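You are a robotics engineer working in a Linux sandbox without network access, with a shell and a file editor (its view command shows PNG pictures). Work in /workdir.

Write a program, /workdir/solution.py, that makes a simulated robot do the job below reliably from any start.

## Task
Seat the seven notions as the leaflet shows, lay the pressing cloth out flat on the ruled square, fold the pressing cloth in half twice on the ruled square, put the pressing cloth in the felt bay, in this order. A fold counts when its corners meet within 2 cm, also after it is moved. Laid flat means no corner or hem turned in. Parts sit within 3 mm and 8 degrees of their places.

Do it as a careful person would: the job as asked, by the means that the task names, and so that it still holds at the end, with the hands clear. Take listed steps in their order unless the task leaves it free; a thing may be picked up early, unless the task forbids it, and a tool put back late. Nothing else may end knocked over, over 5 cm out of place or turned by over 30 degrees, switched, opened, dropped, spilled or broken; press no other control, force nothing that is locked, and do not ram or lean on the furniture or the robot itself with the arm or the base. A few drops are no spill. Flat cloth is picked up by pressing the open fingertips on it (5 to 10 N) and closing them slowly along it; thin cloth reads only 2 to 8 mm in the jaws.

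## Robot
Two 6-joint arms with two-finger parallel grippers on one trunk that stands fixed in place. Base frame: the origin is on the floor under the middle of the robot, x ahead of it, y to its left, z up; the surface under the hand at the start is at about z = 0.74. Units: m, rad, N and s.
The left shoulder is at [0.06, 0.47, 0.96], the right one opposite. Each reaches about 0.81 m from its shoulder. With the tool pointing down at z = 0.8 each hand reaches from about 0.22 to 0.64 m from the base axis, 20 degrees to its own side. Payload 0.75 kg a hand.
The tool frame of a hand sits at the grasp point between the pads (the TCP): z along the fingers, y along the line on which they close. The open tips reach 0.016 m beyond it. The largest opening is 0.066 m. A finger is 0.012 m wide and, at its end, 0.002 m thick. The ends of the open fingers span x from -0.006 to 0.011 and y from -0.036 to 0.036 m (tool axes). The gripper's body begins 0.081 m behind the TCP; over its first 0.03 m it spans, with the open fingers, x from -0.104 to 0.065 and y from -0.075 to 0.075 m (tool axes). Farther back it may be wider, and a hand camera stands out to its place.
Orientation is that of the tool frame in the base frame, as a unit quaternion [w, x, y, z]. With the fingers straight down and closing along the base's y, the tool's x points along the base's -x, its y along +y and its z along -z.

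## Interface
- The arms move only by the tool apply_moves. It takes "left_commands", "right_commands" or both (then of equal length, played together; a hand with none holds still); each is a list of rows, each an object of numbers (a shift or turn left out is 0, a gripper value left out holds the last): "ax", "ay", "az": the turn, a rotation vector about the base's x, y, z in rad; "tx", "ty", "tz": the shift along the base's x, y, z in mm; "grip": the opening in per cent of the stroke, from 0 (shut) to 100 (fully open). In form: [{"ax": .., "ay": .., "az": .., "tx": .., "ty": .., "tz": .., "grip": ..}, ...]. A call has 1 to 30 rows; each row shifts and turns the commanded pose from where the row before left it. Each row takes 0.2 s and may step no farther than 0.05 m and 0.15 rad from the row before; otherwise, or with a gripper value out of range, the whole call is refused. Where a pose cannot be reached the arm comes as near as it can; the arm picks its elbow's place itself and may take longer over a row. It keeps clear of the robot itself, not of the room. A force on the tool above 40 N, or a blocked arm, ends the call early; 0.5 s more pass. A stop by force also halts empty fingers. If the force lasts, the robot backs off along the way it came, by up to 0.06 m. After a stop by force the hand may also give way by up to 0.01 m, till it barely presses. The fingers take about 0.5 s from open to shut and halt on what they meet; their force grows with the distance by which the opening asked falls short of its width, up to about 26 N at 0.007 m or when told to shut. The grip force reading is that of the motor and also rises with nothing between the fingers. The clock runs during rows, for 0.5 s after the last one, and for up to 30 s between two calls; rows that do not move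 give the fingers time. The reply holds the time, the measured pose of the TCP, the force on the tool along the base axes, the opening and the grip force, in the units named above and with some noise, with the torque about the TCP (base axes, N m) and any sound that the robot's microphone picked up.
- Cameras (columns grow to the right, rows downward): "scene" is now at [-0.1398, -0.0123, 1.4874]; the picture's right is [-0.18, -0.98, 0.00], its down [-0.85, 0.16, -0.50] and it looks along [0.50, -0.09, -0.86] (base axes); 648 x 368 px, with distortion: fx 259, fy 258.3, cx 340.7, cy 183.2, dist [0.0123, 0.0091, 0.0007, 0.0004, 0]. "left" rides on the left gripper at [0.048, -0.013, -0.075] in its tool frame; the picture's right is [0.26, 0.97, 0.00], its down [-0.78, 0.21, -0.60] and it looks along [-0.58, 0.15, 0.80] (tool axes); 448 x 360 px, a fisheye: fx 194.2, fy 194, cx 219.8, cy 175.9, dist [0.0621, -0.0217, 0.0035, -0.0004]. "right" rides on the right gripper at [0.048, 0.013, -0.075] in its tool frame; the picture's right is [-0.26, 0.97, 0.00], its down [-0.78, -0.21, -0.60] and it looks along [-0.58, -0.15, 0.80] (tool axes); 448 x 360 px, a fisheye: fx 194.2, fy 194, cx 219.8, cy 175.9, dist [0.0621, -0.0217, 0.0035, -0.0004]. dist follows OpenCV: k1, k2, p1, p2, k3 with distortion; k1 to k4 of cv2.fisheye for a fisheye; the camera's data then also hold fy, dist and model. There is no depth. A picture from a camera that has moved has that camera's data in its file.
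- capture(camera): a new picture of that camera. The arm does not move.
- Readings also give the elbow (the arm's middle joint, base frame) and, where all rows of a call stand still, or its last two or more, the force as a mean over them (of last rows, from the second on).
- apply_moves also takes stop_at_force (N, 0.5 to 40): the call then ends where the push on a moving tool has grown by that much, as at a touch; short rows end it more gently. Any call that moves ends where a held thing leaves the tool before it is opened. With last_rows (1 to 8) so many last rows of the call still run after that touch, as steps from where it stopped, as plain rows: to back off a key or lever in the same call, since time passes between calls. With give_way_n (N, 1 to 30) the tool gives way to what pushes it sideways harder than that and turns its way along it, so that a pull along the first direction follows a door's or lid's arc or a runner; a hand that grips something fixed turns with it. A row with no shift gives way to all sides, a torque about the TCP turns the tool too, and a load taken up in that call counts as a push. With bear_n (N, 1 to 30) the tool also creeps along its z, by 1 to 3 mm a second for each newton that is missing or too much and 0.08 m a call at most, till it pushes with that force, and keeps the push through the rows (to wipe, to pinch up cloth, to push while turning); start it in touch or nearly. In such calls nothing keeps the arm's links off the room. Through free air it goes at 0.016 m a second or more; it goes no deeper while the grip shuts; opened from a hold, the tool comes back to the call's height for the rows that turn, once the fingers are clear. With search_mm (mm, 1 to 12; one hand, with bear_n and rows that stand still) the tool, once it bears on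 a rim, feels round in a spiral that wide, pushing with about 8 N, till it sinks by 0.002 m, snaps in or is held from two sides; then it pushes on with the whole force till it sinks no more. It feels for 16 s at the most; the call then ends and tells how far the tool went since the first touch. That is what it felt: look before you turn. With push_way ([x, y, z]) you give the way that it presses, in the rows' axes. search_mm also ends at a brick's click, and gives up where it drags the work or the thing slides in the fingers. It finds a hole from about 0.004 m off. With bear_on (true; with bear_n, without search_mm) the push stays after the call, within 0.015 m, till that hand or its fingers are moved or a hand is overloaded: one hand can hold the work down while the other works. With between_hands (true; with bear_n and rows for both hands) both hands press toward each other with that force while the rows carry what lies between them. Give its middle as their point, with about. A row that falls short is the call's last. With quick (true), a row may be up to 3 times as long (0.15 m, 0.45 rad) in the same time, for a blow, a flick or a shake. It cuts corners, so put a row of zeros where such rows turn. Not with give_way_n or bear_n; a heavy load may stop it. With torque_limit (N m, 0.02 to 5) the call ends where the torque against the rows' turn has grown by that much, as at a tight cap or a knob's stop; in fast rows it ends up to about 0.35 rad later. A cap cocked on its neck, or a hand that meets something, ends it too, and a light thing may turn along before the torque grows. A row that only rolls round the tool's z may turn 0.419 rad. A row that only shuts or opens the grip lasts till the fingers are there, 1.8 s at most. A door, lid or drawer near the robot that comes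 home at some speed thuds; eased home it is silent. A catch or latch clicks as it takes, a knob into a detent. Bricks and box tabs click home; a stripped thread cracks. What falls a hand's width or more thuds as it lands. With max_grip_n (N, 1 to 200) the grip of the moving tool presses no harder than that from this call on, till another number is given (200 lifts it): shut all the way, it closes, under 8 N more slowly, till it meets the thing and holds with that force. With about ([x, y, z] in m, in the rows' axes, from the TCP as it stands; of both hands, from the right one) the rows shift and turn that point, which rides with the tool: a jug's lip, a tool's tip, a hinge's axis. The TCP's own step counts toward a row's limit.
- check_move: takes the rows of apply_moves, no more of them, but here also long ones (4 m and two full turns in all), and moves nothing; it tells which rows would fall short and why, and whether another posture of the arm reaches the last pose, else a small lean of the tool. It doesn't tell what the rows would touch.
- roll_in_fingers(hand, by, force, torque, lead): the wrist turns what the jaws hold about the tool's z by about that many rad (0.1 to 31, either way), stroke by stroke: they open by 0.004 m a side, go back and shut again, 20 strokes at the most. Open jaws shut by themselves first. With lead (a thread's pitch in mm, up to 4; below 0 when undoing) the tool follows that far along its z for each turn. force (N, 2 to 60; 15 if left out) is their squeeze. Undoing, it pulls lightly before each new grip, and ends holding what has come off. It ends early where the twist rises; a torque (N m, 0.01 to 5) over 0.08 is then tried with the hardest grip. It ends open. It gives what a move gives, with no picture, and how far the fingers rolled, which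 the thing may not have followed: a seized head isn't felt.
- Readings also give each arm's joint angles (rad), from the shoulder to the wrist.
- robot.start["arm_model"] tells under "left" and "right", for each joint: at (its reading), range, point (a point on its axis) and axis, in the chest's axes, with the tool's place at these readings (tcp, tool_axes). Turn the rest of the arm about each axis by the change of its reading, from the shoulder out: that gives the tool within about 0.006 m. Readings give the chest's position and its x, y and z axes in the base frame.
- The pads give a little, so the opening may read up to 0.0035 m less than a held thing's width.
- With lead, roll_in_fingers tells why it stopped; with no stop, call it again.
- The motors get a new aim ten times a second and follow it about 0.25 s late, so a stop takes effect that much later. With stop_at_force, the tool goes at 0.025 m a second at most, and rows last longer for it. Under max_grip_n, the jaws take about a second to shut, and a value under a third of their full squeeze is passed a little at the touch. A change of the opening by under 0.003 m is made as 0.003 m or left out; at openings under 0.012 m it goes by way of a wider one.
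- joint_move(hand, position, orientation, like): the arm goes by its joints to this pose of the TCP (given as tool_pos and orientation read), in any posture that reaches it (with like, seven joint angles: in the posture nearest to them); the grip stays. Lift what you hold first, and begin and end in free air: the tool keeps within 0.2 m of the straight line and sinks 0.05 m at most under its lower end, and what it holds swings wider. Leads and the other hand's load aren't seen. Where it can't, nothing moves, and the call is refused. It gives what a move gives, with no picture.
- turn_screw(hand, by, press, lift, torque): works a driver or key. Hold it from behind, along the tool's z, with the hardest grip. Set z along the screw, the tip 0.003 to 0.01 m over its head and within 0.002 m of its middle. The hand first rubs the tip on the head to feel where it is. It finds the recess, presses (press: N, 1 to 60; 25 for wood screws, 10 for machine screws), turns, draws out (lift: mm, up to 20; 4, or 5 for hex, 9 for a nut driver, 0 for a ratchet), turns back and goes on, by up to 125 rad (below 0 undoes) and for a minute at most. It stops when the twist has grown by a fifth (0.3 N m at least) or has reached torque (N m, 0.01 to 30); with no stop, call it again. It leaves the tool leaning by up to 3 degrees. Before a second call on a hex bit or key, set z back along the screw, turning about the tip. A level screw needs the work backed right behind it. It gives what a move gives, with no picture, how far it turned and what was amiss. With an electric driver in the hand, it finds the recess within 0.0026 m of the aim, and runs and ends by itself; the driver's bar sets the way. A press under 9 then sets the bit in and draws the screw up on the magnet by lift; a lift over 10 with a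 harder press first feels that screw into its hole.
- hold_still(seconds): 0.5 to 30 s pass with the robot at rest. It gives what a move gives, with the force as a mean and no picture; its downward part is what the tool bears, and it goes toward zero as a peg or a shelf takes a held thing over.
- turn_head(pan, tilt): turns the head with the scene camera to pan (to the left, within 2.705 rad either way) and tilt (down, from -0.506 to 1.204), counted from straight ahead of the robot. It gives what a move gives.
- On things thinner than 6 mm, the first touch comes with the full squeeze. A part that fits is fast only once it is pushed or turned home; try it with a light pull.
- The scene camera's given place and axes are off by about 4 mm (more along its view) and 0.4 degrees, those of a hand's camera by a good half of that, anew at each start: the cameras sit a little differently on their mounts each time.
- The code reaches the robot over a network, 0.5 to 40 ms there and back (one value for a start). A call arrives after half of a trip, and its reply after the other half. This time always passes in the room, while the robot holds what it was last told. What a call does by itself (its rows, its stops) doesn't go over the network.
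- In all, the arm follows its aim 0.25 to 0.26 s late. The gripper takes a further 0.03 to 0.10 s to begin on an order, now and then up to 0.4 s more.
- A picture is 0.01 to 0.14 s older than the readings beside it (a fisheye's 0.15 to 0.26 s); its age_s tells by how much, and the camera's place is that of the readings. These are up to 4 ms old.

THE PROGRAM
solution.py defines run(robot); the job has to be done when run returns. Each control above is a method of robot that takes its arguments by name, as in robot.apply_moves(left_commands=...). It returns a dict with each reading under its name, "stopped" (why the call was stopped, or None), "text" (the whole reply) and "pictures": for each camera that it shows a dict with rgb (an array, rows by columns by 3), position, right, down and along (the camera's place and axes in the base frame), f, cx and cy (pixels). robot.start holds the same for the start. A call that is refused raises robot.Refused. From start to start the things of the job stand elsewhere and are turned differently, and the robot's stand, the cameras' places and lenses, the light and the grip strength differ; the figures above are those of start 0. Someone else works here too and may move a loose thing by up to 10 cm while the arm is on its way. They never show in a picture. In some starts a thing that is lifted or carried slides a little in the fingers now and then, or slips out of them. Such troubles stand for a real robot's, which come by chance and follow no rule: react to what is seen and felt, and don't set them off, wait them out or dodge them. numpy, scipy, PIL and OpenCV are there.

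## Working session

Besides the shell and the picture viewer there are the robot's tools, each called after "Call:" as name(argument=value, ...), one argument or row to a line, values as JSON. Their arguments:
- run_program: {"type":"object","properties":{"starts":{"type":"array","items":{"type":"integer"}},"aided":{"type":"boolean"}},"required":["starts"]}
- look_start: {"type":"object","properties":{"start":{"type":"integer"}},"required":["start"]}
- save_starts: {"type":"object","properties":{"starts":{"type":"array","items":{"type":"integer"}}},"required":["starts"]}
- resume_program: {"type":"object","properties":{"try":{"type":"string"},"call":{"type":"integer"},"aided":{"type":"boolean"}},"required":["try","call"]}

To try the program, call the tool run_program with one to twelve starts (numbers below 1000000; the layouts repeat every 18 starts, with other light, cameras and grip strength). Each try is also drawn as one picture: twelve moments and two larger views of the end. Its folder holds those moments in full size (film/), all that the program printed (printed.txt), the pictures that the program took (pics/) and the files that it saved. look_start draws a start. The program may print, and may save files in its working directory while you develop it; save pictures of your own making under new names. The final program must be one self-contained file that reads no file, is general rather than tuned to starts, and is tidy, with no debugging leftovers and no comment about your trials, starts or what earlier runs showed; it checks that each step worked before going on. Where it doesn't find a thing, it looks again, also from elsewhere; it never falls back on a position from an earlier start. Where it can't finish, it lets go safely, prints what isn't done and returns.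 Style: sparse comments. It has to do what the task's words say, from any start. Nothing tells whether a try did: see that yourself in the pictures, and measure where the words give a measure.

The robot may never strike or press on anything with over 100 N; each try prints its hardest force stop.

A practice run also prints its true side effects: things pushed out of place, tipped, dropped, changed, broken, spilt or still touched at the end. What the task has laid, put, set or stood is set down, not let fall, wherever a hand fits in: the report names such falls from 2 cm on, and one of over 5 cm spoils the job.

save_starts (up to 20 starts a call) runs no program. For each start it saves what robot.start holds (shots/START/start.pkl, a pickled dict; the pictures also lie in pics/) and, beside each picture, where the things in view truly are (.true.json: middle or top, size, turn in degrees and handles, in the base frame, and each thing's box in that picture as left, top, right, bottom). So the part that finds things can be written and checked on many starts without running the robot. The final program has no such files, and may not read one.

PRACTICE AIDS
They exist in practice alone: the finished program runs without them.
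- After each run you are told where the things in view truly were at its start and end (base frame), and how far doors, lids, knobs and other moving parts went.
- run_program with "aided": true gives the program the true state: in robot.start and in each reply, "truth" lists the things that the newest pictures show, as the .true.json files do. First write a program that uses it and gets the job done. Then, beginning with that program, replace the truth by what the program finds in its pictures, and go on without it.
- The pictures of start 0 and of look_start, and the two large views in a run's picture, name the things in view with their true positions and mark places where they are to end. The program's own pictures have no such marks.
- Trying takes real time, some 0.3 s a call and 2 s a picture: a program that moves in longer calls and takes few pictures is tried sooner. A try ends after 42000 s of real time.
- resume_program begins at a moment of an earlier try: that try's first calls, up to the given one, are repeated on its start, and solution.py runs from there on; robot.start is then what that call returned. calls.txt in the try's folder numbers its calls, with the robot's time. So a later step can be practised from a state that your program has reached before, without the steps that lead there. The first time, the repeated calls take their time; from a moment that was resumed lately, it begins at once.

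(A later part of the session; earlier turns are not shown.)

```bash
cd /workdir && cat e70.py tr.py p.sh lg.sh build.py; ls runs | tail -40
```

```text
def corners_mm():
    return (1e3*(np.array(SPY.truth['pressing cloth']['own_corners'])-SPY.truth['ruled square']['top'])).round().astype(int)
def note(tag,ok=True):
    mark(RIG,tag)
    if 'pressing cloth' not in SPY.truth: BRIEF2.append(f"{SPY.n} {tag}{'' if ok else ' NO'}"); return
    T=corners_mm(); g=sorted(int(length(a-b)) for a,b in itertools.combinations(T,2) if length(a-b)<100); g=g[-1:] if len(g)>2 else g
    print('   ',T.tolist(),'top',round(1e3*(SPY.truth['pressing cloth']['top_z']-TABLE)),g)
    BRIEF2.append(f"{SPY.n} {tag}{'' if ok else ' NO'} {g or SPY.truth['pressing cloth']['lies_open']}")
def wrap_fn(name,f,cls=None):
    o=getattr(cls,name) if cls else globals()[name]
    def g(*a,**k):
        r=o(*a,**k); f(r,*a); return r
    setattr(cls,name,g) if cls else globals().__setitem__(name,g)
LAST={}
def say(name,f=lambda r:r,cls=None): wrap_fn(name,lambda r,*a:print(SPY.n,name,None if r is None else f(r),[round(1e3*x.width,1) for x in RIG.arms]),cls)
def shape():
    c=LAST['cloth']; C=c.sheet(); [d for d in LOG if not d['fisheye']][-1]['tag']='state'; print('    area',round(c.area/0.09,3),round(c.enclosed,2),C and round(1e3*c.dent(C)),C and [(mm(k.p)[:2],round(1e3*k.short)) for k in C])
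wrap_fn('survey',lambda r,*a:LAST.update(cloth=r))
def diags(r,rig,c,*a):
    C=c.sheet(); T=corners_mm() if 'pressing cloth' in SPY.truth else np.zeros((4,3)); print('   diags seen',[round(1e3*length(C[a].p-C[b].p)) for a,b in((3,1),(0,2))],'true',length((T[:2]-T[2:])[:,:2]).round(),length((T-np.roll(T,-1,0))[:,:2]).round())
wrap_fn('square_up',diags)
def told(r,c,sh,lee=1):
    if LAST.get('told') is not c and sh!=WHOLE: LAST['told']=c; note({STRIP:'f1',TURNED_STRIP:'turn',QUARTER:'f2' if lee==1 else 'q'}[sh],r); shape()
    elif not r: print('   not',sh)
wrap_fn('lies_as',told)
wrap_fn('smooth',lambda r,*a:(note('flat',r is not None),shape()))
wrap_fn('hang_and_lay',lambda r,*a:r or note('hang',False))
wrap_fn('stow',lambda r,*a:note('stowed',r))
wrap_fn('make_room',lambda r,*a:'STATE' in globals() or note('seated'))
for n in 'sweep_out lay_out release_cloth shift_corner shift_cloth take_two_corners first_fold second_fold take_by_fold square_up shake_out put_down'.split(): say(n)
say('loose_corner',lambda p:mm(p)[:2]); say('close_look',lambda c:(mm(c.p)[:2],round(1e3*c.short),round(1e6*c.missing)))
wrap_fn('choose_pair',lambda *a:LOG[-1].update(tag='state pair'))
say('choose_pair',lambda r:([(mm(c.p)[:2],c.blue,float(round(c.misfit,2))) for c in r[:2]],r[2]))
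say('landing',lambda e:([mm(tip_of(x)) for x in RIG.arms],[mm(p)[:2] for p in e.values()],'pressing cloth' in SPY.truth and corners_mm().tolist()),Page)
say('take_hems',cls=Page); say('pluck_out'); say('take',cls=Crease)
wrap_fn('landing',lambda *a:keep('held page',RIG.look(RIG.right),spot=tip_of(RIG.right)),Page)
def body(robot):
    try: chain(robot)
    finally:
        if Q.get('brief'): BRIEF.append(' | '.join(BRIEF2))
ROUNDS=[0]
def limited(name):
    o=globals()[name]
    def g(*a):
        ROUNDS[0]+=1
        if ROUNDS[0]>Q.get('rounds',3): raise Failed('dev limit')
        return o(*a)
    globals()[name]=g
limited('hang_and_lay'); limited('open_out')
say('open_out'); say('take_corner'); say('draw_from_bay')
def chain(robot):
    exec(Q.get('do',''),globals())
    if 'STATE' not in globals() and not Q.get('cloth'): return real_run(robot)
    global NOTIONS
    if Q.get('cloth'):
        rig,L,R=begin(robot); NOTIONS=the_notions(); find_tray(rig,NOTIONS); make_room(rig,NOTIONS)
    else: rig,L,R=resume(robot)
    exec(Q.get('go','fold_and_stow(rig,NOTIONS)'),globals(),locals())
TR=[]
def offs(tag,full=0,cam=None):
    v=_scene(RIG)
    if 'pressing cloth' not in SPY.truth: return
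    C=1e3*RIG.mat.local(own(RIG)); f=lambda d:','.join(str(int(round(x))) for x in d)
    LAST.setdefault('ORD',[0,1,2,3])
    if tag=='arch':
        o=np.argsort(C[:,0]); n,fa=o[:2],o[2:]; n=n[np.argsort(C[n,2])]; fa=fa[np.argsort(-C[fa,2])]
        LAST['ORD']=[0,1,2,3] if set(n)=={2,3} else [fa[0],fa[1],n[0],n[1]]
    C=C[LAST['ORD']]
    s=f"{tag} {f(C[2]-C[3])}"+(f" t{f((C[3]-1e3*RIG.mat.local(tip_of(RIG.right)))[:2])} w{round(1e3*RIG.right.width,1)}" if full==1 else '')
    if full==2: s=f"{tag} 1:{f((C[1]-C[0]))} 3:{f((C[3]-C[0]))} 2:{f((C[2]-C[0]))} G{int(round(max(length(a-b) for a,b in itertools.combinations(C,2))))}"
    print(SPY.n,s); TR.append(s)
def arched(r,rig,hem,inward,lean,w):
    if lean>0.7: keep('tipnear right',rig.look(rig.right),spot=hem+0.014*inward); offs('arch')
wrap_fn('arch_hem',arched)
def inbay(r,*a):
    if r is not None:
        offs('IN',2); s=f'in {(1e3*r.inset).round().astype(int)} b{(1e3*r.hems@(r.p-r.beneath)).round().astype(int)} m{r.misfit:.2f}'; print(SPY.n,s); TR.append(s)
wrap_fn('top_in_bay',inbay)
wrap_fn('match_corners',lambda *a:globals().update(SLIPPED=0.012))
wrap_fn('slip_under',lambda r,pg,arm,*a:isinstance(pg,Page) and arm is RIG.right and keep('tunnel',RIG.look(arm),spot=a[0]),SideGrip)
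wrap_fn('take_hems',lambda r,*a:(offs('shut',1),keep('shut',RIG.look(RIG.right),spot=tip_of(RIG.right))),Page)

wrap_fn('landing',lambda *a:offs('pull',1),Page)
wrap_fn('turn_onto',lambda *a:offs('F2',2),Page)
wrap_fn('find_tray',lambda *a:RIG.folded_side is not None and offs('Q',2))
wrap_fn('take_by_fold',lambda *a:Q.get('held') and offs('held',2))
def body(robot):
    global VAR
    VAR=int(robot.start['pictures']['scene']['rgb'][::7,::7].astype(int).sum())
    try: chain(robot)
    finally:
        BRIEF.append(' | '.join(b for b in BRIEF2 if 'NO' in b or 'turn' in b or 'stowed' in b)); BRIEF.append(' | '.join(TR))

wrap_fn('flap',lambda r,*a:print(SPY.n,'flap',np.round(1e3*np.array(r)),'bottom',mm(RIG.bottom_corner)),Page)
def seen_top(r,m,guess):
    keep('z top' if m.mat is RIG.mat else 'z bay',m.view,spot=guess.p,hems=guess.hems,blue=guess.blue,bottom=RIG.bottom_corner,floor=(m.mat.p,m.mat.R))
wrap_fn('top_corner',seen_top,ClothMap)
def met(r,top,h):
    s=f'meet {r} {(1e3*top.hems@(top.p-top.tip)).round().astype(int)} {(1e3*h).round().astype(int)} m{top.misfit:.2f}'; print(SPY.n,s); TR.append(s)
wrap_fn('corners_meet',met)
def capped(r,*a):
    if SPY.n>Q.get('cap',9999) and not (r.area<0.3*CLOTH**2 and SPY.n<Q["cap"]+130): raise Failed('dev cap')
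wrap_fn('survey',capped)
def open_out(*a,_o=open_out):
    if Q.get('once'): raise Failed('dev once')
    return _o(*a)
_body=body
def body(robot):
    if int(robot.start['pictures']['scene']['rgb'][::7,::7].astype(int).sum()) in Q.get('tape',()):
        Q['cloth']=0; Q['cap']=9999
        wrap_fn('the_notions',lambda r:r[4].__dict__.update(tips=0.012,waist=0.016))
        def seated(r,rig,n,*a):
            TR.append(f'{SPY.n} {n.name} {r}')
            if r and n.cue is yellow: raise Failed('dev tape seated')
        wrap_fn('seat_notion',seated)
        wrap_fn('tip_over',lambda r,*a:TR.append(f'{SPY.n} tip_over'))
    _body(robot)
#!/bin/bash
# p.sh eN.py RUN 'params'
cd /workdir; (echo "$3"; cat $1) > ep.py; ./x.sh ep.py $2
#!/bin/bash
# lg.sh RUN START FROM-REGEX LINES
awk "/$3/{p=1} p" /workdir/runs/$1_start$2/log.txt | grep -v "not (\|release_cloth\|put_down" | head -${4:-40} | sed 's/, /,/g; s/  */ /g; s/the force on the tool changed.*/force/; s/array//; s/== call//' | cut -c1-${5:-170}
import sys, glob, pickle
src="\n\n".join(open(f).read() for f in sorted(glob.glob('/workdir/src/*.py')))
if len(sys.argv)>1:
    src+="\n\n"+open('/workdir/devhook.py').read()+"\n\n"
    if len(sys.argv)>2:
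        A=[pickle.load(open(f,'rb'))[1] for r in sys.argv[2].split(',') for f in glob.glob(f'/workdir/runs/{r}*/log.pkl')]
        src+="STATE="+repr(A[0][max(A[0])])+"\nSTATES_AT="+repr({s['clock']:s for S in A for s in S.values() if 'clock' in s})+"\n"
    src+=open(sys.argv[1]).read()
open('/workdir/solution.py','w').write(src)
compile(src,'solution','exec')
227_start1003
227_start1004
227_start1005
227_start1006
227_start1007
227_start1008
227_start1009
227_start1010
227_start1011
228_start148
229_start156
229_start166
229_start176
229_start183
229_start185
229_start189
230_start1003
230_start1006
230_start156
230_start162
230_start168
230_start169
230_start170
230_start177
230_start181
230_start184
230_start185
230_start187
231_start156
231_start162
231_start168
231_start169
231_start170
231_start177
231_start181
231_start183
231_start184
231_start185
231_start187
231_start189
```

```bash
cd /workdir && nproc; for d in runs/227_* runs/228_* runs/229_*; do n=$(wc -l < $d/calls.txt); t=$(tail -1 $d/calls.txt | cut -c1-60); f=$(ls -t $d/pics | tail -1); l=$(ls -t $d/pics | head -1); echo "$d $n first $(stat -c %y $d/pics/$f | cut -c12-19) last $(stat -c %y $d/pics/$l | cut -c12-19) | $t"; done; ls runs/227_start1000; cat runs/227_start1000/printed.txt | head
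```

```text
2
runs/227_start1000 1722 first 00:00:00 last 00:00:00 | 1722 3188.4 s apply_moves
runs/227_start1001 1562 first 00:00:00 last 00:00:00 | 1562 2885.2 s apply_moves
runs/227_start1002 959 first 00:00:00 last 00:00:00 | 959 1579.0 s apply_moves
runs/227_start1003 491 first 00:00:00 last 00:00:00 | 491 751.8 s apply_moves
runs/227_start1004 804 first 00:00:00 last 00:00:00 | 804 1309.5 s apply_moves
runs/227_start1005 833 first 00:00:00 last 00:00:00 | 833 1311.8 s apply_moves
runs/227_start1006 403 first 00:00:00 last 00:00:00 | 403 680.2 s apply_moves
runs/227_start1007 1085 first 00:00:00 last 00:00:00 | 1085 1897.2 s apply_moves
runs/227_start1008 760 first 00:00:00 last 00:00:00 | 760 1251.2 s apply_moves
runs/227_start1009 1535 first 00:00:00 last 00:00:00 | 1535 2694.6 s apply_moves
runs/227_start1010 720 first 00:00:00 last 00:00:00 | 720 1192.6 s apply_moves
runs/227_start1011 1869 first 00:00:00 last 00:00:00 | 1869 3373.2 s apply_moves
runs/228_start148 248 first 00:00:00 last 00:00:00 | 248 471.3 s capture
runs/229_start156 397 first 00:00:00 last 00:00:00 | 397 731.6 s capture
runs/229_start166 184 first 00:00:00 last 00:00:00 | 184 338.1 s apply_moves
runs/229_start176 718 first 00:00:00 last 00:00:00 | 718 1263.0 s capture
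runs/229_start183 335 first 00:00:00 last 00:00:00 | 335 624.4 s apply_moves
runs/229_start185 407 first 00:00:00 last 00:00:00 | 407 730.8 s apply_moves
runs/229_start189 325 first 00:00:00 last 00:00:00 | 325 599.0 s apply_moves
calls.txt
film
film.png
pics
printed.txt
solution.py
Not done: folding the cloth and stowing it (no attempt left the cloth neatly folded in the bay).
```

```bash
cd /workdir && cat src/f_notions.py; diff bak_src_227/f_notions.py src/f_notions.py; diff bak_src_227/f_notion_sight.py src/f_notion_sight.py
```

```text
OVERHEAD = 0.835
PITCHES = (0, -0.15, 0.15, -0.3, 0.3, -0.45, 0.45, -0.6)
# Places and yaws from the middle of the ruled square.
LOOKOUTS = {"left": [(-0.07, 0.32, 0.2, -0.2), (-0.07, 0.44, 0.2, -0.2), (0.02, 0.27, 0.2, -0.3), (-0.12, 0.44, 0.16, -1.5),
                     (-0.12, 0.32, 0.16, -1.3), (-0.08, 0.17, 0.2, -0.6), (0.04, 0.24, 0.16, -0.3), (-0.12, 0.26, 0.16, 0.9),
                     (0.0, 0.46, 0.17, 0.0), (-0.16, 0.36, 0.2, -0.4), (-0.1, 0.5, 0.2, -1.2), (-0.15, 0.28, 0.19, -0.8)],
            "right": [(-0.08, -0.3, 0.19, 0.0), (-0.1, -0.25, 0.2, -0.5), (-0.08, -0.38, 0.2, 0.5), (-0.02, -0.3, 0.24, 0.0),
                      (-0.12, -0.2, 0.17, 1.4), (-0.08, -0.1, 0.2, 0.3), (-0.08, 0.03, 0.2, 0.6), (0.03, -0.08, 0.2, 0.4)]}


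def tray_solids(tray, notions):
    """The tray's walls and the things that stand on its board."""
    x, y = BAY_SIZE / 2
    walls = [([-x - 0.007, -y - 0.007], [-x, y + 0.007]), ([x, -y - 0.007], [x + 0.007, y + 0.007]),
             ([-x, -y - 0.007], [x, -y]), ([-x, y], [x, y + 0.007])]
    solids = [Solid(tray, BAY + np.r_[low, -BOARD], BAY + np.r_[high, 0.028]) for low, high in walls]
    for notion in notions:
        empty = (notion.radius + 0.005 if notion.ringed else 0.006, notion.entry)
        solids.append(post(tray(notion.seat), *((notion.radius + 0.003, notion.height) if notion.seated else empty)))
    return solids


def loose(notions):
    return [notion for notion in notions if not notion.seated and notion.pose is not None]


def obstacles(rig, notions, but):
    others = [notion for notion in notions if notion is not but]
    return surroundings(rig) + [notion.solid() for notion in loose(others)] + tray_solids(rig.tray, others)


def clear_look(rig, arm):
    view = look_on_mat(rig, arm)
    view.clear = in_clear(view)
    return view


def rise_to(arm, z):
    return arm.pose.shifted(UP * max(0, z - tip_of(arm)[2]))


def lookouts(rig, arm, near=None):
    """Takes the hand to its lookouts one by one, those first that are near a given place."""
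    rig.make_way(arm)
    poses = [arm.over(rig.mat([x, y, z]), yaw) for x, y, z, yaw in LOOKOUTS[arm.name]]
    for pose in poses if near is None else sorted(poses, key=lambda pose: length((pose.p - near)[:2])):
        rig.go(arm, [rise_to(arm, OVERHEAD), pose], within=0.02)
        yield


def floor_plan(rig):
    """Where loose notions may stand."""
    plan = Plan((0.18, rig.mat.p[0] + 0.2), rig.mat.p[1] + np.array([-0.52, 0.62]), 0.0015, TABLE + 0.003)
    plan.points[(np.abs(rig.tray.local(plan.points)[..., :2]) < [0.18, 0.125]).all(-1), 2] = rig.tray.p[2]
    plan.points[(np.abs(rig.mat.local(plan.points)[..., :2]) < [0.18, 0.17]).all(-1) & (plan.points[..., 2] < TABLE + BOARD), 2] = TABLE
    return plan


def identify(notions, views, plan):
    """Places those notions anew that were not known or whose old place these views show; False if some are missing."""
    sought = [notion for notion in notions if not notion.seated and (notion.pose is None or any(map(notion.in_sight, views)))]
    taken = [notion for notion in notions if notion not in sought]

    def place(notion, colour, least):
        poses = [pose for rating, pose in sightings(notion, views, plan, 10 + 8 * len(views))
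                 if rating * 0.5 ** sum(length(pose.p - p) < 0.015 for p in notion.missed_at) > least
                 and all(length((pose.p - other.pose.p)[:2]) > 0.8 * (other.radius + notion.radius) for other in taken)
                 and (not notion.thread or thread_colour(views, pose.p) == colour)]
        notion.pose = poses[0] if poses else None
        taken.extend([notion] * bool(poses))

    for notion in sorted(sought, key=lambda notion: -notion.radius):
        place(notion, notion.thread, 0.21 if len(views) < 8 else 0.12)
    reels = [notion for notion in sought if notion.thread and notion.pose is None]
    if len(reels) == 1 and len(views) > 4:
        place(reels[0], None, 0.35)
    return len(taken) == len(notions)


def find_notions(rig, notions, near=None):
    """Looks from more and more places while loose notions are missing, and gives the views."""
    views, plan = [], floor_plan(rig)
    for arm in rig.arms[::-1 if near is not None and near[1] < rig.mat.p[1] + 0.18 else 1]:
        rig.let_go([arm], OPENING, 1)
        for _ in lookouts(rig, arm, near):
            views.append(clear_look(rig, arm))
            if len(views) >= 2 + (near is None) and identify(notions, views, plan):
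                return views
    return views


def spot(notion, view, within=0.02):
    """The notion's pose if the view shows it standing about where it was."""
    x, y, z = notion.pose.p
    plan = Plan((x - 0.04 - within, x + 0.04 + within), (y - 0.04 - within, y + 0.04 + within), 0.001, z)
    for _, pose in sightings(notion, [view], plan, 3):
        if length(pose.p - notion.pose.p) < within:
            return pose
    fits = [notion.fit(view, view.clear, notion.pose.shifted(UP * z), [0.003, 0.003, 0.002, 0, 0, 0], [8, 5, 3, 2]) for z in (0, -0.005, 0.005)]
    return next((fit.pose for fit in fits if fit.shown > 0.7 and fit.share > 0.65), None)


def holding(hold, foot, yaw):
    """The hand's pose that stands what it holds at this place."""
    return Pose(foot, turn(UP * yaw)) * hold.inverse()


def ways(arm, hold, foot, width, solids):
    """The yaws at which the hand fits in at this place, each after its cost, the easiest first."""
    options = []
    for swing in np.radians(np.arange(-150, 151, 10)):
        pose = holding(hold, foot, arm.outward(foot) + swing)
        room = clearance(pose, width, solids) if arm.reaches(pose) else 0
        if room > 0:
            options.append((0.1 * swing ** 2 + 3 * max(0, 1 - room / 0.012) ** 2, arm.outward(foot) + swing))
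    return sorted(options)


def plan_pick(arm, notion, goal, solids, twist=None):
    """The easiest hold and yaw for taking the notion so that it can be stood at the goal, turned by the twist."""
    options, depth = [], notion.waist - notion.tips
    for pitch in PITCHES:
        R = tool_axes(0.0, [pitch, 0])
        hold = Pose(UP * notion.waist - R @ [max(0, 0.0018 - 0.15 * depth), 0, TIP - depth / np.cos(pitch)], R).inverse()
        puts = ways(arm, hold, goal, 2 * notion.radius + 0.01, solids)
        takes = ways(arm, hold, notion.pose.p, 2 * notion.radius + 0.014, solids) if puts else []
        options += [(a + b + 3 * abs(pitch), hold, take) for (a, take), (b, put) in itertools.product(takes, puts)
                    if twist is None or abs(wrap(put - take - twist)) < 0.09]
        if any(cost < 0.3 + 3 * abs(pitch) for cost, _, _ in options):
            break
    return min(options, key=lambda option: option[0])[1:] if options else None


def holds(arm, notion):
    return 1.45 * notion.radius - 0.002 < arm.width < 2 * notion.radius + 0.003


def check_hold(arm, notion, view):
    """Measures how the notion sits between the fingers; False if it is not there."""
    if not holds(arm, notion):
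        return False
    hand, clear = view.pose * view.mount.inverse(), np.ones_like(view.clear)
    fit = notion.fit(view, clear, hand * notion.hold, [0.002, 0.0005, 0.002, 0.002, notion.height / 2, 0], [5, 3, 2, 2])
    if fit.share < 0.7:
        fits = [notion.fit(view, clear, hand * notion.hold * Pose([x, 0, z], turn([0, tilt, 0])), [0.004, 0.0005, 0.004, 0.002, 0.1, 0], [8, 5, 3, 2])
                for x, z, tilt in lattice([-0.004, 0, 0.004], [0.005, 0, -0.005, -0.01], [-0.2, 0, 0.2])]
        fits = [other for other in fits if abs((hand.local(other.pose(UP * notion.waist)) - notion.hold(UP * notion.waist))[0]) < 0.007]
        fit = max([fit] + fits, key=lambda other: other.share + 0.18 * (other is fit))
    if fit.share > 0.5:
        notion.hold = hand.inverse() * fit.pose
    notion.pose = hand * notion.hold
    return True


def approach(rig, arm, notion, choose):
    """Takes the open hand to just over the notion while looking at it; gives the hold and yaw, or None."""
    height, last = OVERHEAD - notion.pose.p[2], None
    for _ in range(6):
        way = choose()
        if way is None:
            return None
        goal = holding(way[0], notion.pose.p, way[1])
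        near = last is not None and length(last.p - goal.p) < 0.005 and length(last.twist_to(goal)[3:]) < 0.2
        if near and height < notion.height + 0.011:
            return way
        if near:
            height = notion.height + 0.01
            rig.go(arm, goal.shifted(UP * (height - notion.tips)), 0.015, min(2 * notion.radius + 0.022, OPENING), 0.002)
        else:
            height = OVERHEAD - notion.pose.p[2]
            rig.go(arm, [rise_to(arm, OVERHEAD), goal.shifted(UP * (height - notion.tips))], width=OPENING, within=0.006)
        view, last = clear_look(rig, arm), goal
        seen = spot(notion, view)
        if seen is None:
            notion.missed_at.append(notion.pose.p)
            return None
        notion.pose = Pose(at_height(seen.p, notion.pose.p[2]), seen.R)
        if notion.cue is yellow and notion.tab is None:
            notion.tab = tab_bearing(view, seen)
    return None


def pick_up(rig, arm, notion, choose):
    rig.make_way(arm)
    way = approach(rig, arm, notion, choose)
    if way is None:
        return False
    hold, yaw = way
    pose, opening = holding(hold, notion.pose.p, yaw), min(2 * notion.radius + 0.014, OPENING)
    if rig.move({arm: [pose.shifted(UP * (notion.height - notion.tips + 0.006)), pose]}, 0.007, {arm: opening}):
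        rig.settle({arm: pose}, 0.0018, 3)
        rig.grip({arm: 2 * notion.radius - 0.003}, 4)
        rig.grip({arm: 0.0}, 2)
        notion.hold = arm.pose.inverse() * Pose(notion.pose.p, turn(UP * yaw))
        notion.hold.p[1] = 0
        notion.tab = None if notion.tab is None else notion.tab - yaw
        rig.move({arm: arm.pose.shifted(UP * 0.015)}, 0.008)
        if check_hold(arm, notion, clear_look(rig, arm)):
            return True
    rig.let_go([arm], opening)
    return False


def carry(rig, arm, notion, goal, solids):
    """Takes the held notion to above the goal, no higher than what lies between asks for."""
    points = np.concatenate([hand_points(arm.width), notion.hold(notion.points)])
    for level in np.arange(max((goal * notion.hold).p[2], TABLE + 0.022), 0.84, 0.01):
        route = [pose.shifted(UP * max(0, level - (pose * notion.hold).p[2])) for pose in (arm.pose, goal)]
        if all(solid.gap(arm.between(*route, t)(points)) > 0.02 for t in np.linspace(0, 1, 25) for solid in solids if solid is not PLATFORM):
            break
    return rig.go(arm, route, 0.022, within=0.004) and holds(arm, notion)


def release(rig, arm, notion):
    rig.grip({arm: arm.width + 0.003}, 3)
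    rig.let_go([arm], 2 * notion.radius + 0.009, 2)
    rig.move({arm: [arm.pose.shifted(UP * (notion.height - notion.tips + 0.004)), rise_to(arm, OVERHEAD)]}, 0.012)


def arm_for(rig, p):
    return rig.right if length(rig.right.lean_to_reach(at_height(p, TABLE + 0.033))) == 0 else rig.left


def relay_place(rig, solids):
    """A free crossing of the ruling that both hands reach."""
    aim = np.array([max(0.31, rig.mat.p[0] - 0.15), min(0.0, rig.mat.p[1] + 0.15), TABLE])
    return min(rig.mat(lattice(*np.outer(MAT, np.arange(-3, 4) / 8), [0])),
               key=lambda p: length(p - aim) + 5 * max(0, 0.06 - min(solid.gap(p[None] + UP * 0.01) for solid in solids)))


def stand_at_relay(rig, arm, notion, solids):
    place = relay_place(rig, solids)
    for _ in range(3):
        options = ways(arm, notion.hold, place, arm.width + 0.012, solids)
        yaw = options[0][1] if options else arm.outward(place)
        if not (carry(rig, arm, notion, holding(notion.hold, place + UP * 0.01, yaw), solids) and check_hold(arm, notion, clear_look(rig, arm))):
            return False
        if notion.pose.R[2, 2] > 0.97:
            break
    rig.go(arm, holding(notion.hold, place + UP * 0.006, yaw), 0.01, within=0.003)
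    rig.move({arm: holding(notion.hold, place - UP * 0.0005, yaw)}, 0.003)
    release(rig, arm, notion)
    notion.pose = Pose(place, np.eye(3))
    return True


def hand_over(rig, arm, notion, notions):
    """Stands the notion on the ruled square, where the right hand takes it best."""
    solids = obstacles(rig, notions, notion)
    return (pick_up(rig, arm, notion, lambda: plan_pick(arm, notion, relay_place(rig, solids), solids))
            and stand_at_relay(rig, arm, notion, solids))


def tip_over(rig, tape, wheel, notions):
    """Takes the tape measure off its rim by its faces and tips it onto its back on the ruled square."""
    arm, solids, opening, views = arm_for(rig, wheel.p), obstacles(rig, notions, tape), tape.height + 0.02, []
    rig.make_way(arm)
    for y in (0.07, -0.07, 0):
        rig.go(arm, arm.over(wheel([0, y, 0.12])), width=OPENING, within=0.01)
        views.append(clear_look(rig, arm))
    wheel = wheel_pose(tape, views, floor_plan(rig)) or wheel
    yaw = arm.outward(wheel.p) + wrap(bearing(wheel.R[:, 0]) - arm.outward(wheel.p), np.pi)
    grip, place = Pose(wheel.p + UP * 0.008, tool_axes(yaw)), relay_place(rig, solids) + [0.05, 0, 0]
    hold = (Pose(UP * (tape.radius + 0.002), turn([0.8, 0, 0])) * wheel.inverse() * grip).inverse()
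    for _, yaw in ways(arm, hold, place, opening, solids)[:1]:
        goal = holding(hold, place, yaw)
        rig.go(arm, grip.shifted(UP * 0.07), width=opening)
        rig.go(arm, grip, 0.007)
        rig.grip({arm: 0.0}, 8)
        rig.grip({arm: 0.0})
        if abs(arm.width - tape.height) < 0.005:
            rig.go(arm, [grip.shifted(UP * 0.08), goal.shifted(UP * 0.08), goal], 0.015, within=0.002)
        rig.let_go([arm], opening)
        rig.move({arm: [arm.pose * flat_pose(0, 0, 0, -0.04), arm.pose.shifted(UP * 0.06) * flat_pose(0, 0, 0, -0.04)]}, 0.01)


def look_at_tray(rig, notions, held=None):
    """The view of the right camera with the tray's pose in it, which also checks what the hand holds."""
    view = clear_look(rig, rig.right)
    if held and not check_hold(rig.right, held, view):
        return view, None
    hidden = [held.pose(held.points)] if held else []
    hidden += [notion.pose(notion.points) for notion in notions if notion.seated]
    tray = see_tray(view, rig.tray, hidden)
    if tray is not None:
        rig.tray = flat_pose(0, 0, bearing(tray.R[:, 0]), TABLE + BOARD)
        rig.tray.p[:2] = (tray([-0.12, 0, 0]) - rig.tray([-0.12, 0, 0]))[:2]
        for notion in notions:
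            if notion.seated:
                notion.pose = rig.tray * Pose(notion.seat, np.eye(3))
    return view, tray


def find_tray(rig, notions):
    if rig.right.width < 0.002:
        rig.let_go([rig.right], OPENING, 1)
    if not any(look_at_tray(rig, notions)[1] for _ in lookouts(rig, rig.right)):
        raise Failed("the fitting tray was not found")


def off_seat(rig, notion, notions):
    """Where the held notion's foot is from its seat and how much it tilts, with the seat's place; None if unseen."""
    tray = look_at_tray(rig, notions, notion)[1]
    if tray is None:
        return None
    seat = tray(notion.seat)
    return notion.pose.p - seat, length(np.cross(notion.pose.R[:, 2], tray.R[:, 2])), seat


def line_up(rig, notion, notions, yaw, aim):
    """Brings the held notion to this offset from its seat and gives the seat's place; None if that is not near."""
    for _ in range(4):
        seen = off_seat(rig, notion, notions)
        if seen is None or length((seen[0] - aim)[:2]) > 0.015:
            return None
        off, tilt, seat = seen
        if length((off - aim)[:2]) < 0.002 and abs((off - aim)[2]) < 0.004 and tilt < 0.05:
            break
        rig.go(rig.right, holding(notion.hold, seat + aim, yaw), 0.008, within=0.0012)
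    return seat


def insert(rig, notion, notions, yaw):
    """Lowers the notion onto its seat; where it catches on the way in, it is tried a little to the other side."""
    arm, axis, aside = rig.right, notion.hold.R[:, 2], np.zeros(3)
    for _ in range(6):
        seat = line_up(rig, notion, notions, yaw, aside + UP * (notion.entry + 0.007))
        if seat is None:
            return False
        rig.move({arm: [holding(notion.hold, seat + aside + UP * (notion.entry + z), yaw) for z in (0.003, -0.005)]}, 0.0025)
        seen = off_seat(rig, notion, notions)
        if seen is None:
            return False
        off, tilt, seat = seen
        if off[2] < notion.entry - 0.0025 and length(off[:2]) < 0.0035 and tilt < (0.17 if notion.ringed else 0.09):
            tips = (tip_of(arm) - notion.pose.p)[2]
            low = max(0.0015, notion.ringed * (notion.entry + 0.002 - tips))
            if off[2] > low + 0.001:
                rig.move({arm: arm.pose.shifted(UP * (low - off[2]))}, 0.004)
            return True
        rig.move({arm: arm.pose.shifted(UP * (notion.entry + 0.007 - off[2]))}, 0.005)
        if length(notion.hold.R[:, 2] - axis) > 0.25:
            break
        aside = 0.7 * aside - 0.0012 * unit(at_height(off, 0))
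    return False


def sits_home(rig, notion, notions):
    notion.seated, notion.pose = True, rig.tray * Pose(notion.seat, np.eye(3))
    view, tray = look_at_tray(rig, notions)
    home = (tray or rig.tray) * Pose(notion.seat, np.eye(3))
    fit = notion.fit(view, view.clear, home, [0.002, 0.002, 0.0003, 0.02, 0.02, 0], [5, 3, 2, 2], notion.ringed * (notion.entry + 0.003) - 0.001)
    off = home.local(fit.pose(UP * notion.height / 2)) - UP * notion.height / 2
    tilt = length(np.cross(fit.pose.R[:, 2], home.R[:, 2]))
    notion.seated = fit.share > 0.4 and length(off[:2]) < 0.0045 and off[2] < 0.006 and tilt < 0.14
    return notion.seated


def plan_seating(rig, notion, solids):
    """The tape measure's tab is to face the tray's front, as on the leaflet."""
    twist = None if notion.tab is None else bearing(-rig.tray.R[:, 0]) - notion.tab
    return plan_pick(rig.right, notion, rig.tray(notion.seat), solids, twist)


def seat_notion(rig, notion, notions):
    arm, solids = rig.right, obstacles(rig, notions, notion)
    if not pick_up(rig, arm, notion, lambda: plan_seating(rig, notion, solids)):
        return False
    for _ in range(3):
        seat, solids = rig.tray(notion.seat), obstacles(rig, notions, notion)
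        options = ways(arm, notion.hold, seat, arm.width + 0.009, solids)
        if not options:
            return False
        yaw = options[0][1]
        if notion.tab is not None:
            wanted = bearing(-rig.tray.R[:, 0]) - notion.tab
            yaw = wanted if any(abs(wrap(wanted - option[1])) < 0.18 for option in options) else yaw
        above = holding(notion.hold, seat + UP * (notion.entry + 0.008), yaw)
        if not carry(rig, arm, notion, above, solids + [Solid(rig.tray, [-0.18, -0.125, -BOARD], [0.18, 0.125, 0.03])]):
            return False
        if insert(rig, notion, notions, yaw):
            release(rig, arm, notion)
            return sits_home(rig, notion, notions)
        if not holds(arm, notion) or length(rig.tray(notion.seat) - seat) < 0.01:
            return False
    return False


def seat_notions(rig):
    notions = the_notions()
    find_tray(rig, notions)
    for notion in notions:
        near, relayed = None, False
        for _ in range(10):
            views = find_notions(rig, notions, near) if notion.pose is None else []
            if notion.pose is None:
                wheel = wheel_pose(notion, views, floor_plan(rig)) if notion.cue is yellow else None
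                if wheel is None:
                    break
                tip_over(rig, notion, wheel, notions)
                near = rig.mat.p
                continue
            arm, notion.tab = arm_for(rig, notion.pose.p), None
            if relayed or (arm is rig.right and notion.cue is not yellow and plan_seating(rig, notion, obstacles(rig, notions, notion))):
                arm, relayed = rig.right, False
                if seat_notion(rig, notion, notions):
                    break
            else:
                relayed = hand_over(rig, arm, notion, notions)
            if not relayed and notion.hold is not None and holds(arm, notion):
                relayed = stand_at_relay(rig, arm, notion, obstacles(rig, notions, notion))
            if not relayed:
                near, notion.pose = arm.pose.p, None
            if arm is rig.right and not relayed:
                find_tray(rig, notions)
        if not notion.seated:
            raise Failed(f"the {notion.name} could not be seated")
    return notions


def make_room(rig, notions):
    """Notes where the two trays stand, and moves the cloth's place aside if one is on the ruled square."""
    left = pink_tray_edge(survey(rig).view, rig.mat)
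    right = rig.mat.local(rig.tray(lattice([-0.18, 0.18], [0.125], [0])))[:, 1].max()
    rig.fixtures = tray_solids(rig.tray, notions) + [Solid(rig.mat, [-0.22, left, 0], [0.05, left + 0.26, 0.013])]
    rig.free, middle = (right + 0.01, left - 0.008), (left + right) / 2
    rig.cloth_y = np.clip(np.clip(0, min(right + 0.18, middle), max(left - 0.175, middle)), -0.02, 0.035)
81c81
<     """Looks from more and more places while loose notions are missing."""
---
>     """Looks from more and more places while loose notions are missing, and gives the views."""
88c88,89
<                 return
---
>                 return views
>     return views
218a220,223
> def arm_for(rig, p):
>     return rig.right if length(rig.right.lean_to_reach(at_height(p, TABLE + 0.033))) == 0 else rig.left
> 
> 
248a254,276
> def tip_over(rig, tape, wheel, notions):
>     """Takes the tape measure off its rim by its faces and tips it onto its back on the ruled square."""
>     arm, solids, opening, views = arm_for(rig, wheel.p), obstacles(rig, notions, tape), tape.height + 0.02, []
>     rig.make_way(arm)
>     for y in (0.07, -0.07, 0):
>         rig.go(arm, arm.over(wheel([0, y, 0.12])), width=OPENING, within=0.01)
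>         views.append(clear_look(rig, arm))
>     wheel = wheel_pose(tape, views, floor_plan(rig)) or wheel
>     yaw = arm.outward(wheel.p) + wrap(bearing(wheel.R[:, 0]) - arm.outward(wheel.p), np.pi)
>     grip, place = Pose(wheel.p + UP * 0.008, tool_axes(yaw)), relay_place(rig, solids) + [0.05, 0, 0]
>     hold = (Pose(UP * (tape.radius + 0.002), turn([0.8, 0, 0])) * wheel.inverse() * grip).inverse()
>     for _, yaw in ways(arm, hold, place, opening, solids)[:1]:
>         goal = holding(hold, place, yaw)
>         rig.go(arm, grip.shifted(UP * 0.07), width=opening)
>         rig.go(arm, grip, 0.007)
>         rig.grip({arm: 0.0}, 8)
>         rig.grip({arm: 0.0})
>         if abs(arm.width - tape.height) < 0.005:
>             rig.go(arm, [grip.shifted(UP * 0.08), goal.shifted(UP * 0.08), goal], 0.015, within=0.002)
>         rig.let_go([arm], opening)
>         rig.move({arm: [arm.pose * flat_pose(0, 0, 0, -0.04), arm.pose.shifted(UP * 0.06) * flat_pose(0, 0, 0, -0.04)]}, 0.01)
> 
> 
366a395
>             views = find_notions(rig, notions, near) if notion.pose is None else []
368,372c397,403
<                 find_notions(rig, notions, near)
<             if notion.pose is None:
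<                 break
<             notion.tab = None
<             arm = rig.right if length(rig.right.lean_to_reach(notion.pose.p + UP * 0.03)) == 0 else rig.left
---
>                 wheel = wheel_pose(notion, views, floor_plan(rig)) if notion.cue is yellow else None
>                 if wheel is None:
>                     break
>                 tip_over(rig, notion, wheel, notions)
>                 near = rig.mat.p
>                 continue
>             arm, notion.tab = arm_for(rig, notion.pose.p), None
127c127
<         Notion("tape measure", tape, yellow, 0.5, (20, (17, 22), (25, 32)), 4, 8, (12, 16)),
---
>         Notion("tape measure", tape, yellow, 0.5, (20, (17, 22), (25, 32)), 4, 8, (7, 12)),
147a148,177
> 
> 
> def button_side(tape, wheel, views):
>     """1 if the tape measure's white button is on the face toward the wheel's y, else -1."""
>     votes = 0.0
>     for view in views:
>         facing = unit(wheel.local(view.pose.p))[1]
>         uv = view.project(wheel(lattice([-0.012, 0, 0.012], [np.sign(facing) * tape.height / 2], [-0.012, 0, 0.012])))
>         white = glint(*sample(view.rgb, uv).T)
>         if sample(view.clear, uv).min() > 0.5 and abs(facing) > 0.25 and length(view.pose.p - wheel.p) < 0.35:
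>             votes += facing * np.sign(white[4] - np.median(white) - 0.7)
>     return 1 if votes > 0 else -1
> 
> 
> def wheel_pose(tape, views, plan):
>     """The tape measure's middle, with y toward its top, if these views show it standing on its rim."""
>     places = [view.project(plan.points + UP * tape.radius) for view in views]
>     shown = np.array([sample(view.clear, uv) for view, uv in zip(views, places)])
>     cues = np.array([cv2.morphologyEx(np.clip(yellow(*np.moveaxis(sample(view.rgb, uv), -1, 0)), 0, 3), cv2.MORPH_CLOSE, disc(6))
>                      for view, uv in zip(views, places)])
>     cue = (cues * shown).sum(0) / (shown.sum(0) + 1)
>     index = np.unravel_index(np.argmax(blur(cue, 7) - blur(cue, 20)), cue.shape)
>     middle, rim = plan.points[index] + UP * tape.radius, Pose([0, -tape.height / 2, 0], turn([-np.pi / 2, 0, 0]))
>     near = sorted((view for view, share in zip(views, shown) if share[index] > 0.5), key=lambda view: length(view.pose.p - middle))[:4]
>     fits = max(([tape.fit(view, view.clear, Pose(middle, turn(UP * yaw)) * rim, [0.004, 0.001, 0.004, 0, 0, 0], [8, 5, 3, 2]) for view in near]
>                 for yaw in np.radians(np.arange(0, 180, 10))), key=lambda fits: sum(fit.share for fit in fits))
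>     if cue[index] < 1 or np.mean([fit.share for fit in fits]) < 0.42:
>         return None
>     wheel = Pose(np.median([fit.pose.p for fit in fits], 0), fits[0].pose.R) * rim.inverse()
>     return wheel * flat_pose(0, 0, np.arccos(button_side(tape, wheel, views)), 0)
```

```bash
cd /workdir && diff bak_src_227/i_job.py src/i_job.py; diff bak_src_227/b_robot.py src/b_robot.py; for f in runs/2[12][0-9]_*/log.txt runs/23*/log.txt; do grep -h -B3 " meet " $f | grep " IN \| meet " | tr '\n' ' ' | sed "s|^|$(basename $(dirname $f)) |; s/  */ /g" | cut -c1-330; echo; done | grep -v '^$' | tail -90
```

```text
2a3
> SLIPPED = 0.014
36c37
<     hover(rig, grip.under({arm: edge}, -0.02, 0))
---
>     hover(rig, grip.under(arm, edge, -0.02))
41c42,43
<     grip.scoop({arm: edge + left * ((seen - edge) @ left)}, [(0.006, 0.002), (0.014, 0.002)])
---
>     grip.slip_under(arm, edge + left * ((seen - edge) @ left), [0.006, 0.014])
>     grip.shut(arm)
44c46
<         grip.give_up()
---
>         grip.give_up(arm)
90c92,102
<     return top.misfit < 0.6 and length(np.maximum(top.inset, hidden * [1.35, 1.2])) < CORNER_GAP
---
>     return top.misfit < 0.6 and top.from_fold < 0.162 and length(np.maximum(top.inset, hidden * [1.35, 1.2])) < CORNER_GAP
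> 
> 
> def match_corners(rig, top):
>     """Draws a top layer that has slipped back onto the corners beneath, and spreads the pinch again under pressure."""
>     arm, pose = rig.right, take_top_layer(rig, top)
>     if pose is not None:
>         press(rig, {arm: pose.shifted(0.8 * at_height(top.beneath - top.p, 0))}, {arm: 0.0}, 4.5)
>     rig.let_go([arm], 0.04, 7)
>     lift(rig, arm)
>     return top_in_bay(rig)
139a152,154
>             for _ in range(3):
>                 if top is not None and length(top.inset) > SLIPPED:
>                     top = match_corners(rig, top)
165,166c165
<         self.folded_side = self.top_checks = self.bottom_corner = None
<         self.spoilt_grips = 0
---
>         self.folded_side = self.tucked_corner = self.top_checks = self.bottom_corner = None
215_start149 [call 207 stop] None ["left hand out of reach, approached as far as the arm can: row 1 (row 1: the arm would meet the robot's body; short by 0.009 m and 0.0 rad)"] 
215_start156 [call 153 stop] None ["right hand out of reach, approached as far as the arm can: row 3 (row 3: the arm would meet the robot's body; short by 0.004 m and 0.0 rad)"] [call 155 stop] None ["left hand out of reach, approached as far as the arm can: row 1 (row 1: the arm would meet the robot's body; short by 0.004 m and
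215_start160 [call 163 stop] None ["right hand out of reach, approached as far as the arm can: row 1 (row 1: the arm would meet the robot's body; short by 0.006 m and 0.0 rad)"] 
215_start161 [call 165 stop] None ["left hand out of reach, approached as far as the arm can: row 1 (row 1: the arm would meet the robot's body; short by 0.01 m and 0.0 rad)"] 
217_start163 [call 201 stop] None ["left hand out of reach, approached as far as the arm can: row 1 (row 1: the arm would meet the robot's body; short by 0.004 m and 0.017 rad)"] [call 203 stop] None ["left hand out of reach, approached as far as the arm can: row 1 (row 1: the arm would meet the robot's body; short by 0.009 m an
217_start176 [call 149 stop] None ["left hand out of reach, approached as far as the arm can: row 1 (row 1: the arm would meet the robot's body; short by 0.005 m and 0.0 rad)"] 
222_start148 36 meet False [18 31] m0.14 
223_start148 39 meet True [12 3] [0 0] m0.20 
224_start180 344 meet False [21 0] [3 0] m0.12 [call 431 stop] None ["right hand out of reach, approached as far as the arm can: row 1 (row 1: the arm would meet the robot's body; short by 0.007 m and 0.0 rad)"] 605 meet True [ 9 -1] [9 4] m0.06 
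224_start181 [call 138 stop] None ["right hand out of reach, approached as far as the arm can: row 1 (row 1: the arm would meet the robot's body; short by 0.004 m and 0.0 rad)"] 318 meet True [12 1] [3 9] m0.18 
224_start183 [call 168 stop] None ["left hand out of reach, approached as far as the arm can: row 2 (row 2: the arm would meet the robot's body; short by 0.015 m and 0.0 rad)"] 298 meet True [6 7] [15 1] m0.09 
224_start184 269 meet True [11 0] [11 0] m0.15 
224_start185 316 meet True [14 4] [5 6] m0.22 
224_start187 308 meet True [6 0] [4 4] m0.10 
224_start188 339 meet False [27 -1] [3 0] m0.23 
224_start189 296 meet False [23 0] [0 3] m0.16 575 meet False [20 -1] [ 8 16] m0.07 
224_start190 290 meet True [15 0] [3 3] m0.12 
226_start148 35 meet False [19 3] [0 0] m0.19 48 meet False [18 3] [0 0] m0.17 62 meet False [16 5] [0 0] m0.16 
229_start156 [call 151 stop] None ["left hand out of reach, approached as far as the arm can: row 1 (row 1: the arm would meet the robot's body; short by 0.006 m and 0.0 rad)"] 379 meet False [12 3] [ 2 13] m0.32 
229_start176 [call 165 stop] None ["left hand out of reach, approached as far as the arm can: row 7 (row 7: the arm would meet the robot's body; short by 0.004 m and 0.0 rad)"] [call 305 stop] None ["left hand out of reach, approached as far as the arm can: row 2 (row 2: the arm would meet the robot's body; short by 0.006 m and 
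229_start183 [call 149 stop] None ["left hand out of reach, approached as far as the arm can: row 6 (row 6: the arm would meet the robot's body; short by 0.008 m and 0.017 rad)"] [call 183 stop] None ["left hand out of reach, approached as far as the arm can: row 1 (row 1: the arm would meet the robot's body; short by 0.003 m an
229_start189 324 meet True [7 0] [9 4] m0.13 
230_start156 [call 146 stop] None ["left hand out of reach, approached as far as the arm can: row 1 (row 1: the arm would meet the robot's body; short by 0.01 m and 0.017 rad)"] [call 148 stop] None ["left hand out of reach, approached as far as the arm can: row 1 (row 1: the arm would meet the robot's body; short by 0.008 m and
230_start162 [call 141 stop] None ["right hand out of reach, approached as far as the arm can: row 1 (row 1: the arm would meet the robot's body; short by 0.008 m and 0.017 rad)"] 299 meet True [12 0] [2 3] m0.12 
230_start168 342 meet False [1 0] [13 4] m0.11 
230_start169 290 meet False [27 -4] [1 5] m0.12 
231_start156 [call 166 stop] None ["left hand out of reach, approached as far as the arm can: row 30 (row 30: the arm would meet the robot's body; short by 0.005 m and 0.0 rad)"] [call 168 stop] None ["left hand out of reach, approached as far as the arm can: row 1 (row 1: the arm would meet the robot's body; short by 0.009 m an
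231_start181 [call 148 stop] None ["right hand out of reach, approached as far as the arm can: row 1 (row 1: the arm would meet the robot's body; short by 0.003 m and 0.0 rad)"] [call 150 stop] None ["right hand out of reach, approached as far as the arm can: row 1 (row 1: the arm would meet the robot's body; short by 0.005 m an
231_start183 [call 148 stop] None ["left hand out of reach, approached as far as the arm can: row 1 (row 1: the arm would meet the robot's body; short by 0.006 m and 0.0 rad)"] 319 IN 1:-1,-4,0 3:3,11,0 2:-7,14,8 G21 319 meet True [3 8] [10 0] m0.11 
231_start189 [call 63 stop] None ["right hand out of reach, approached as far as the arm can: row 4 (row 4: the arm would meet the robot's body; short by 0.009 m and 0.07 rad)"] 
```

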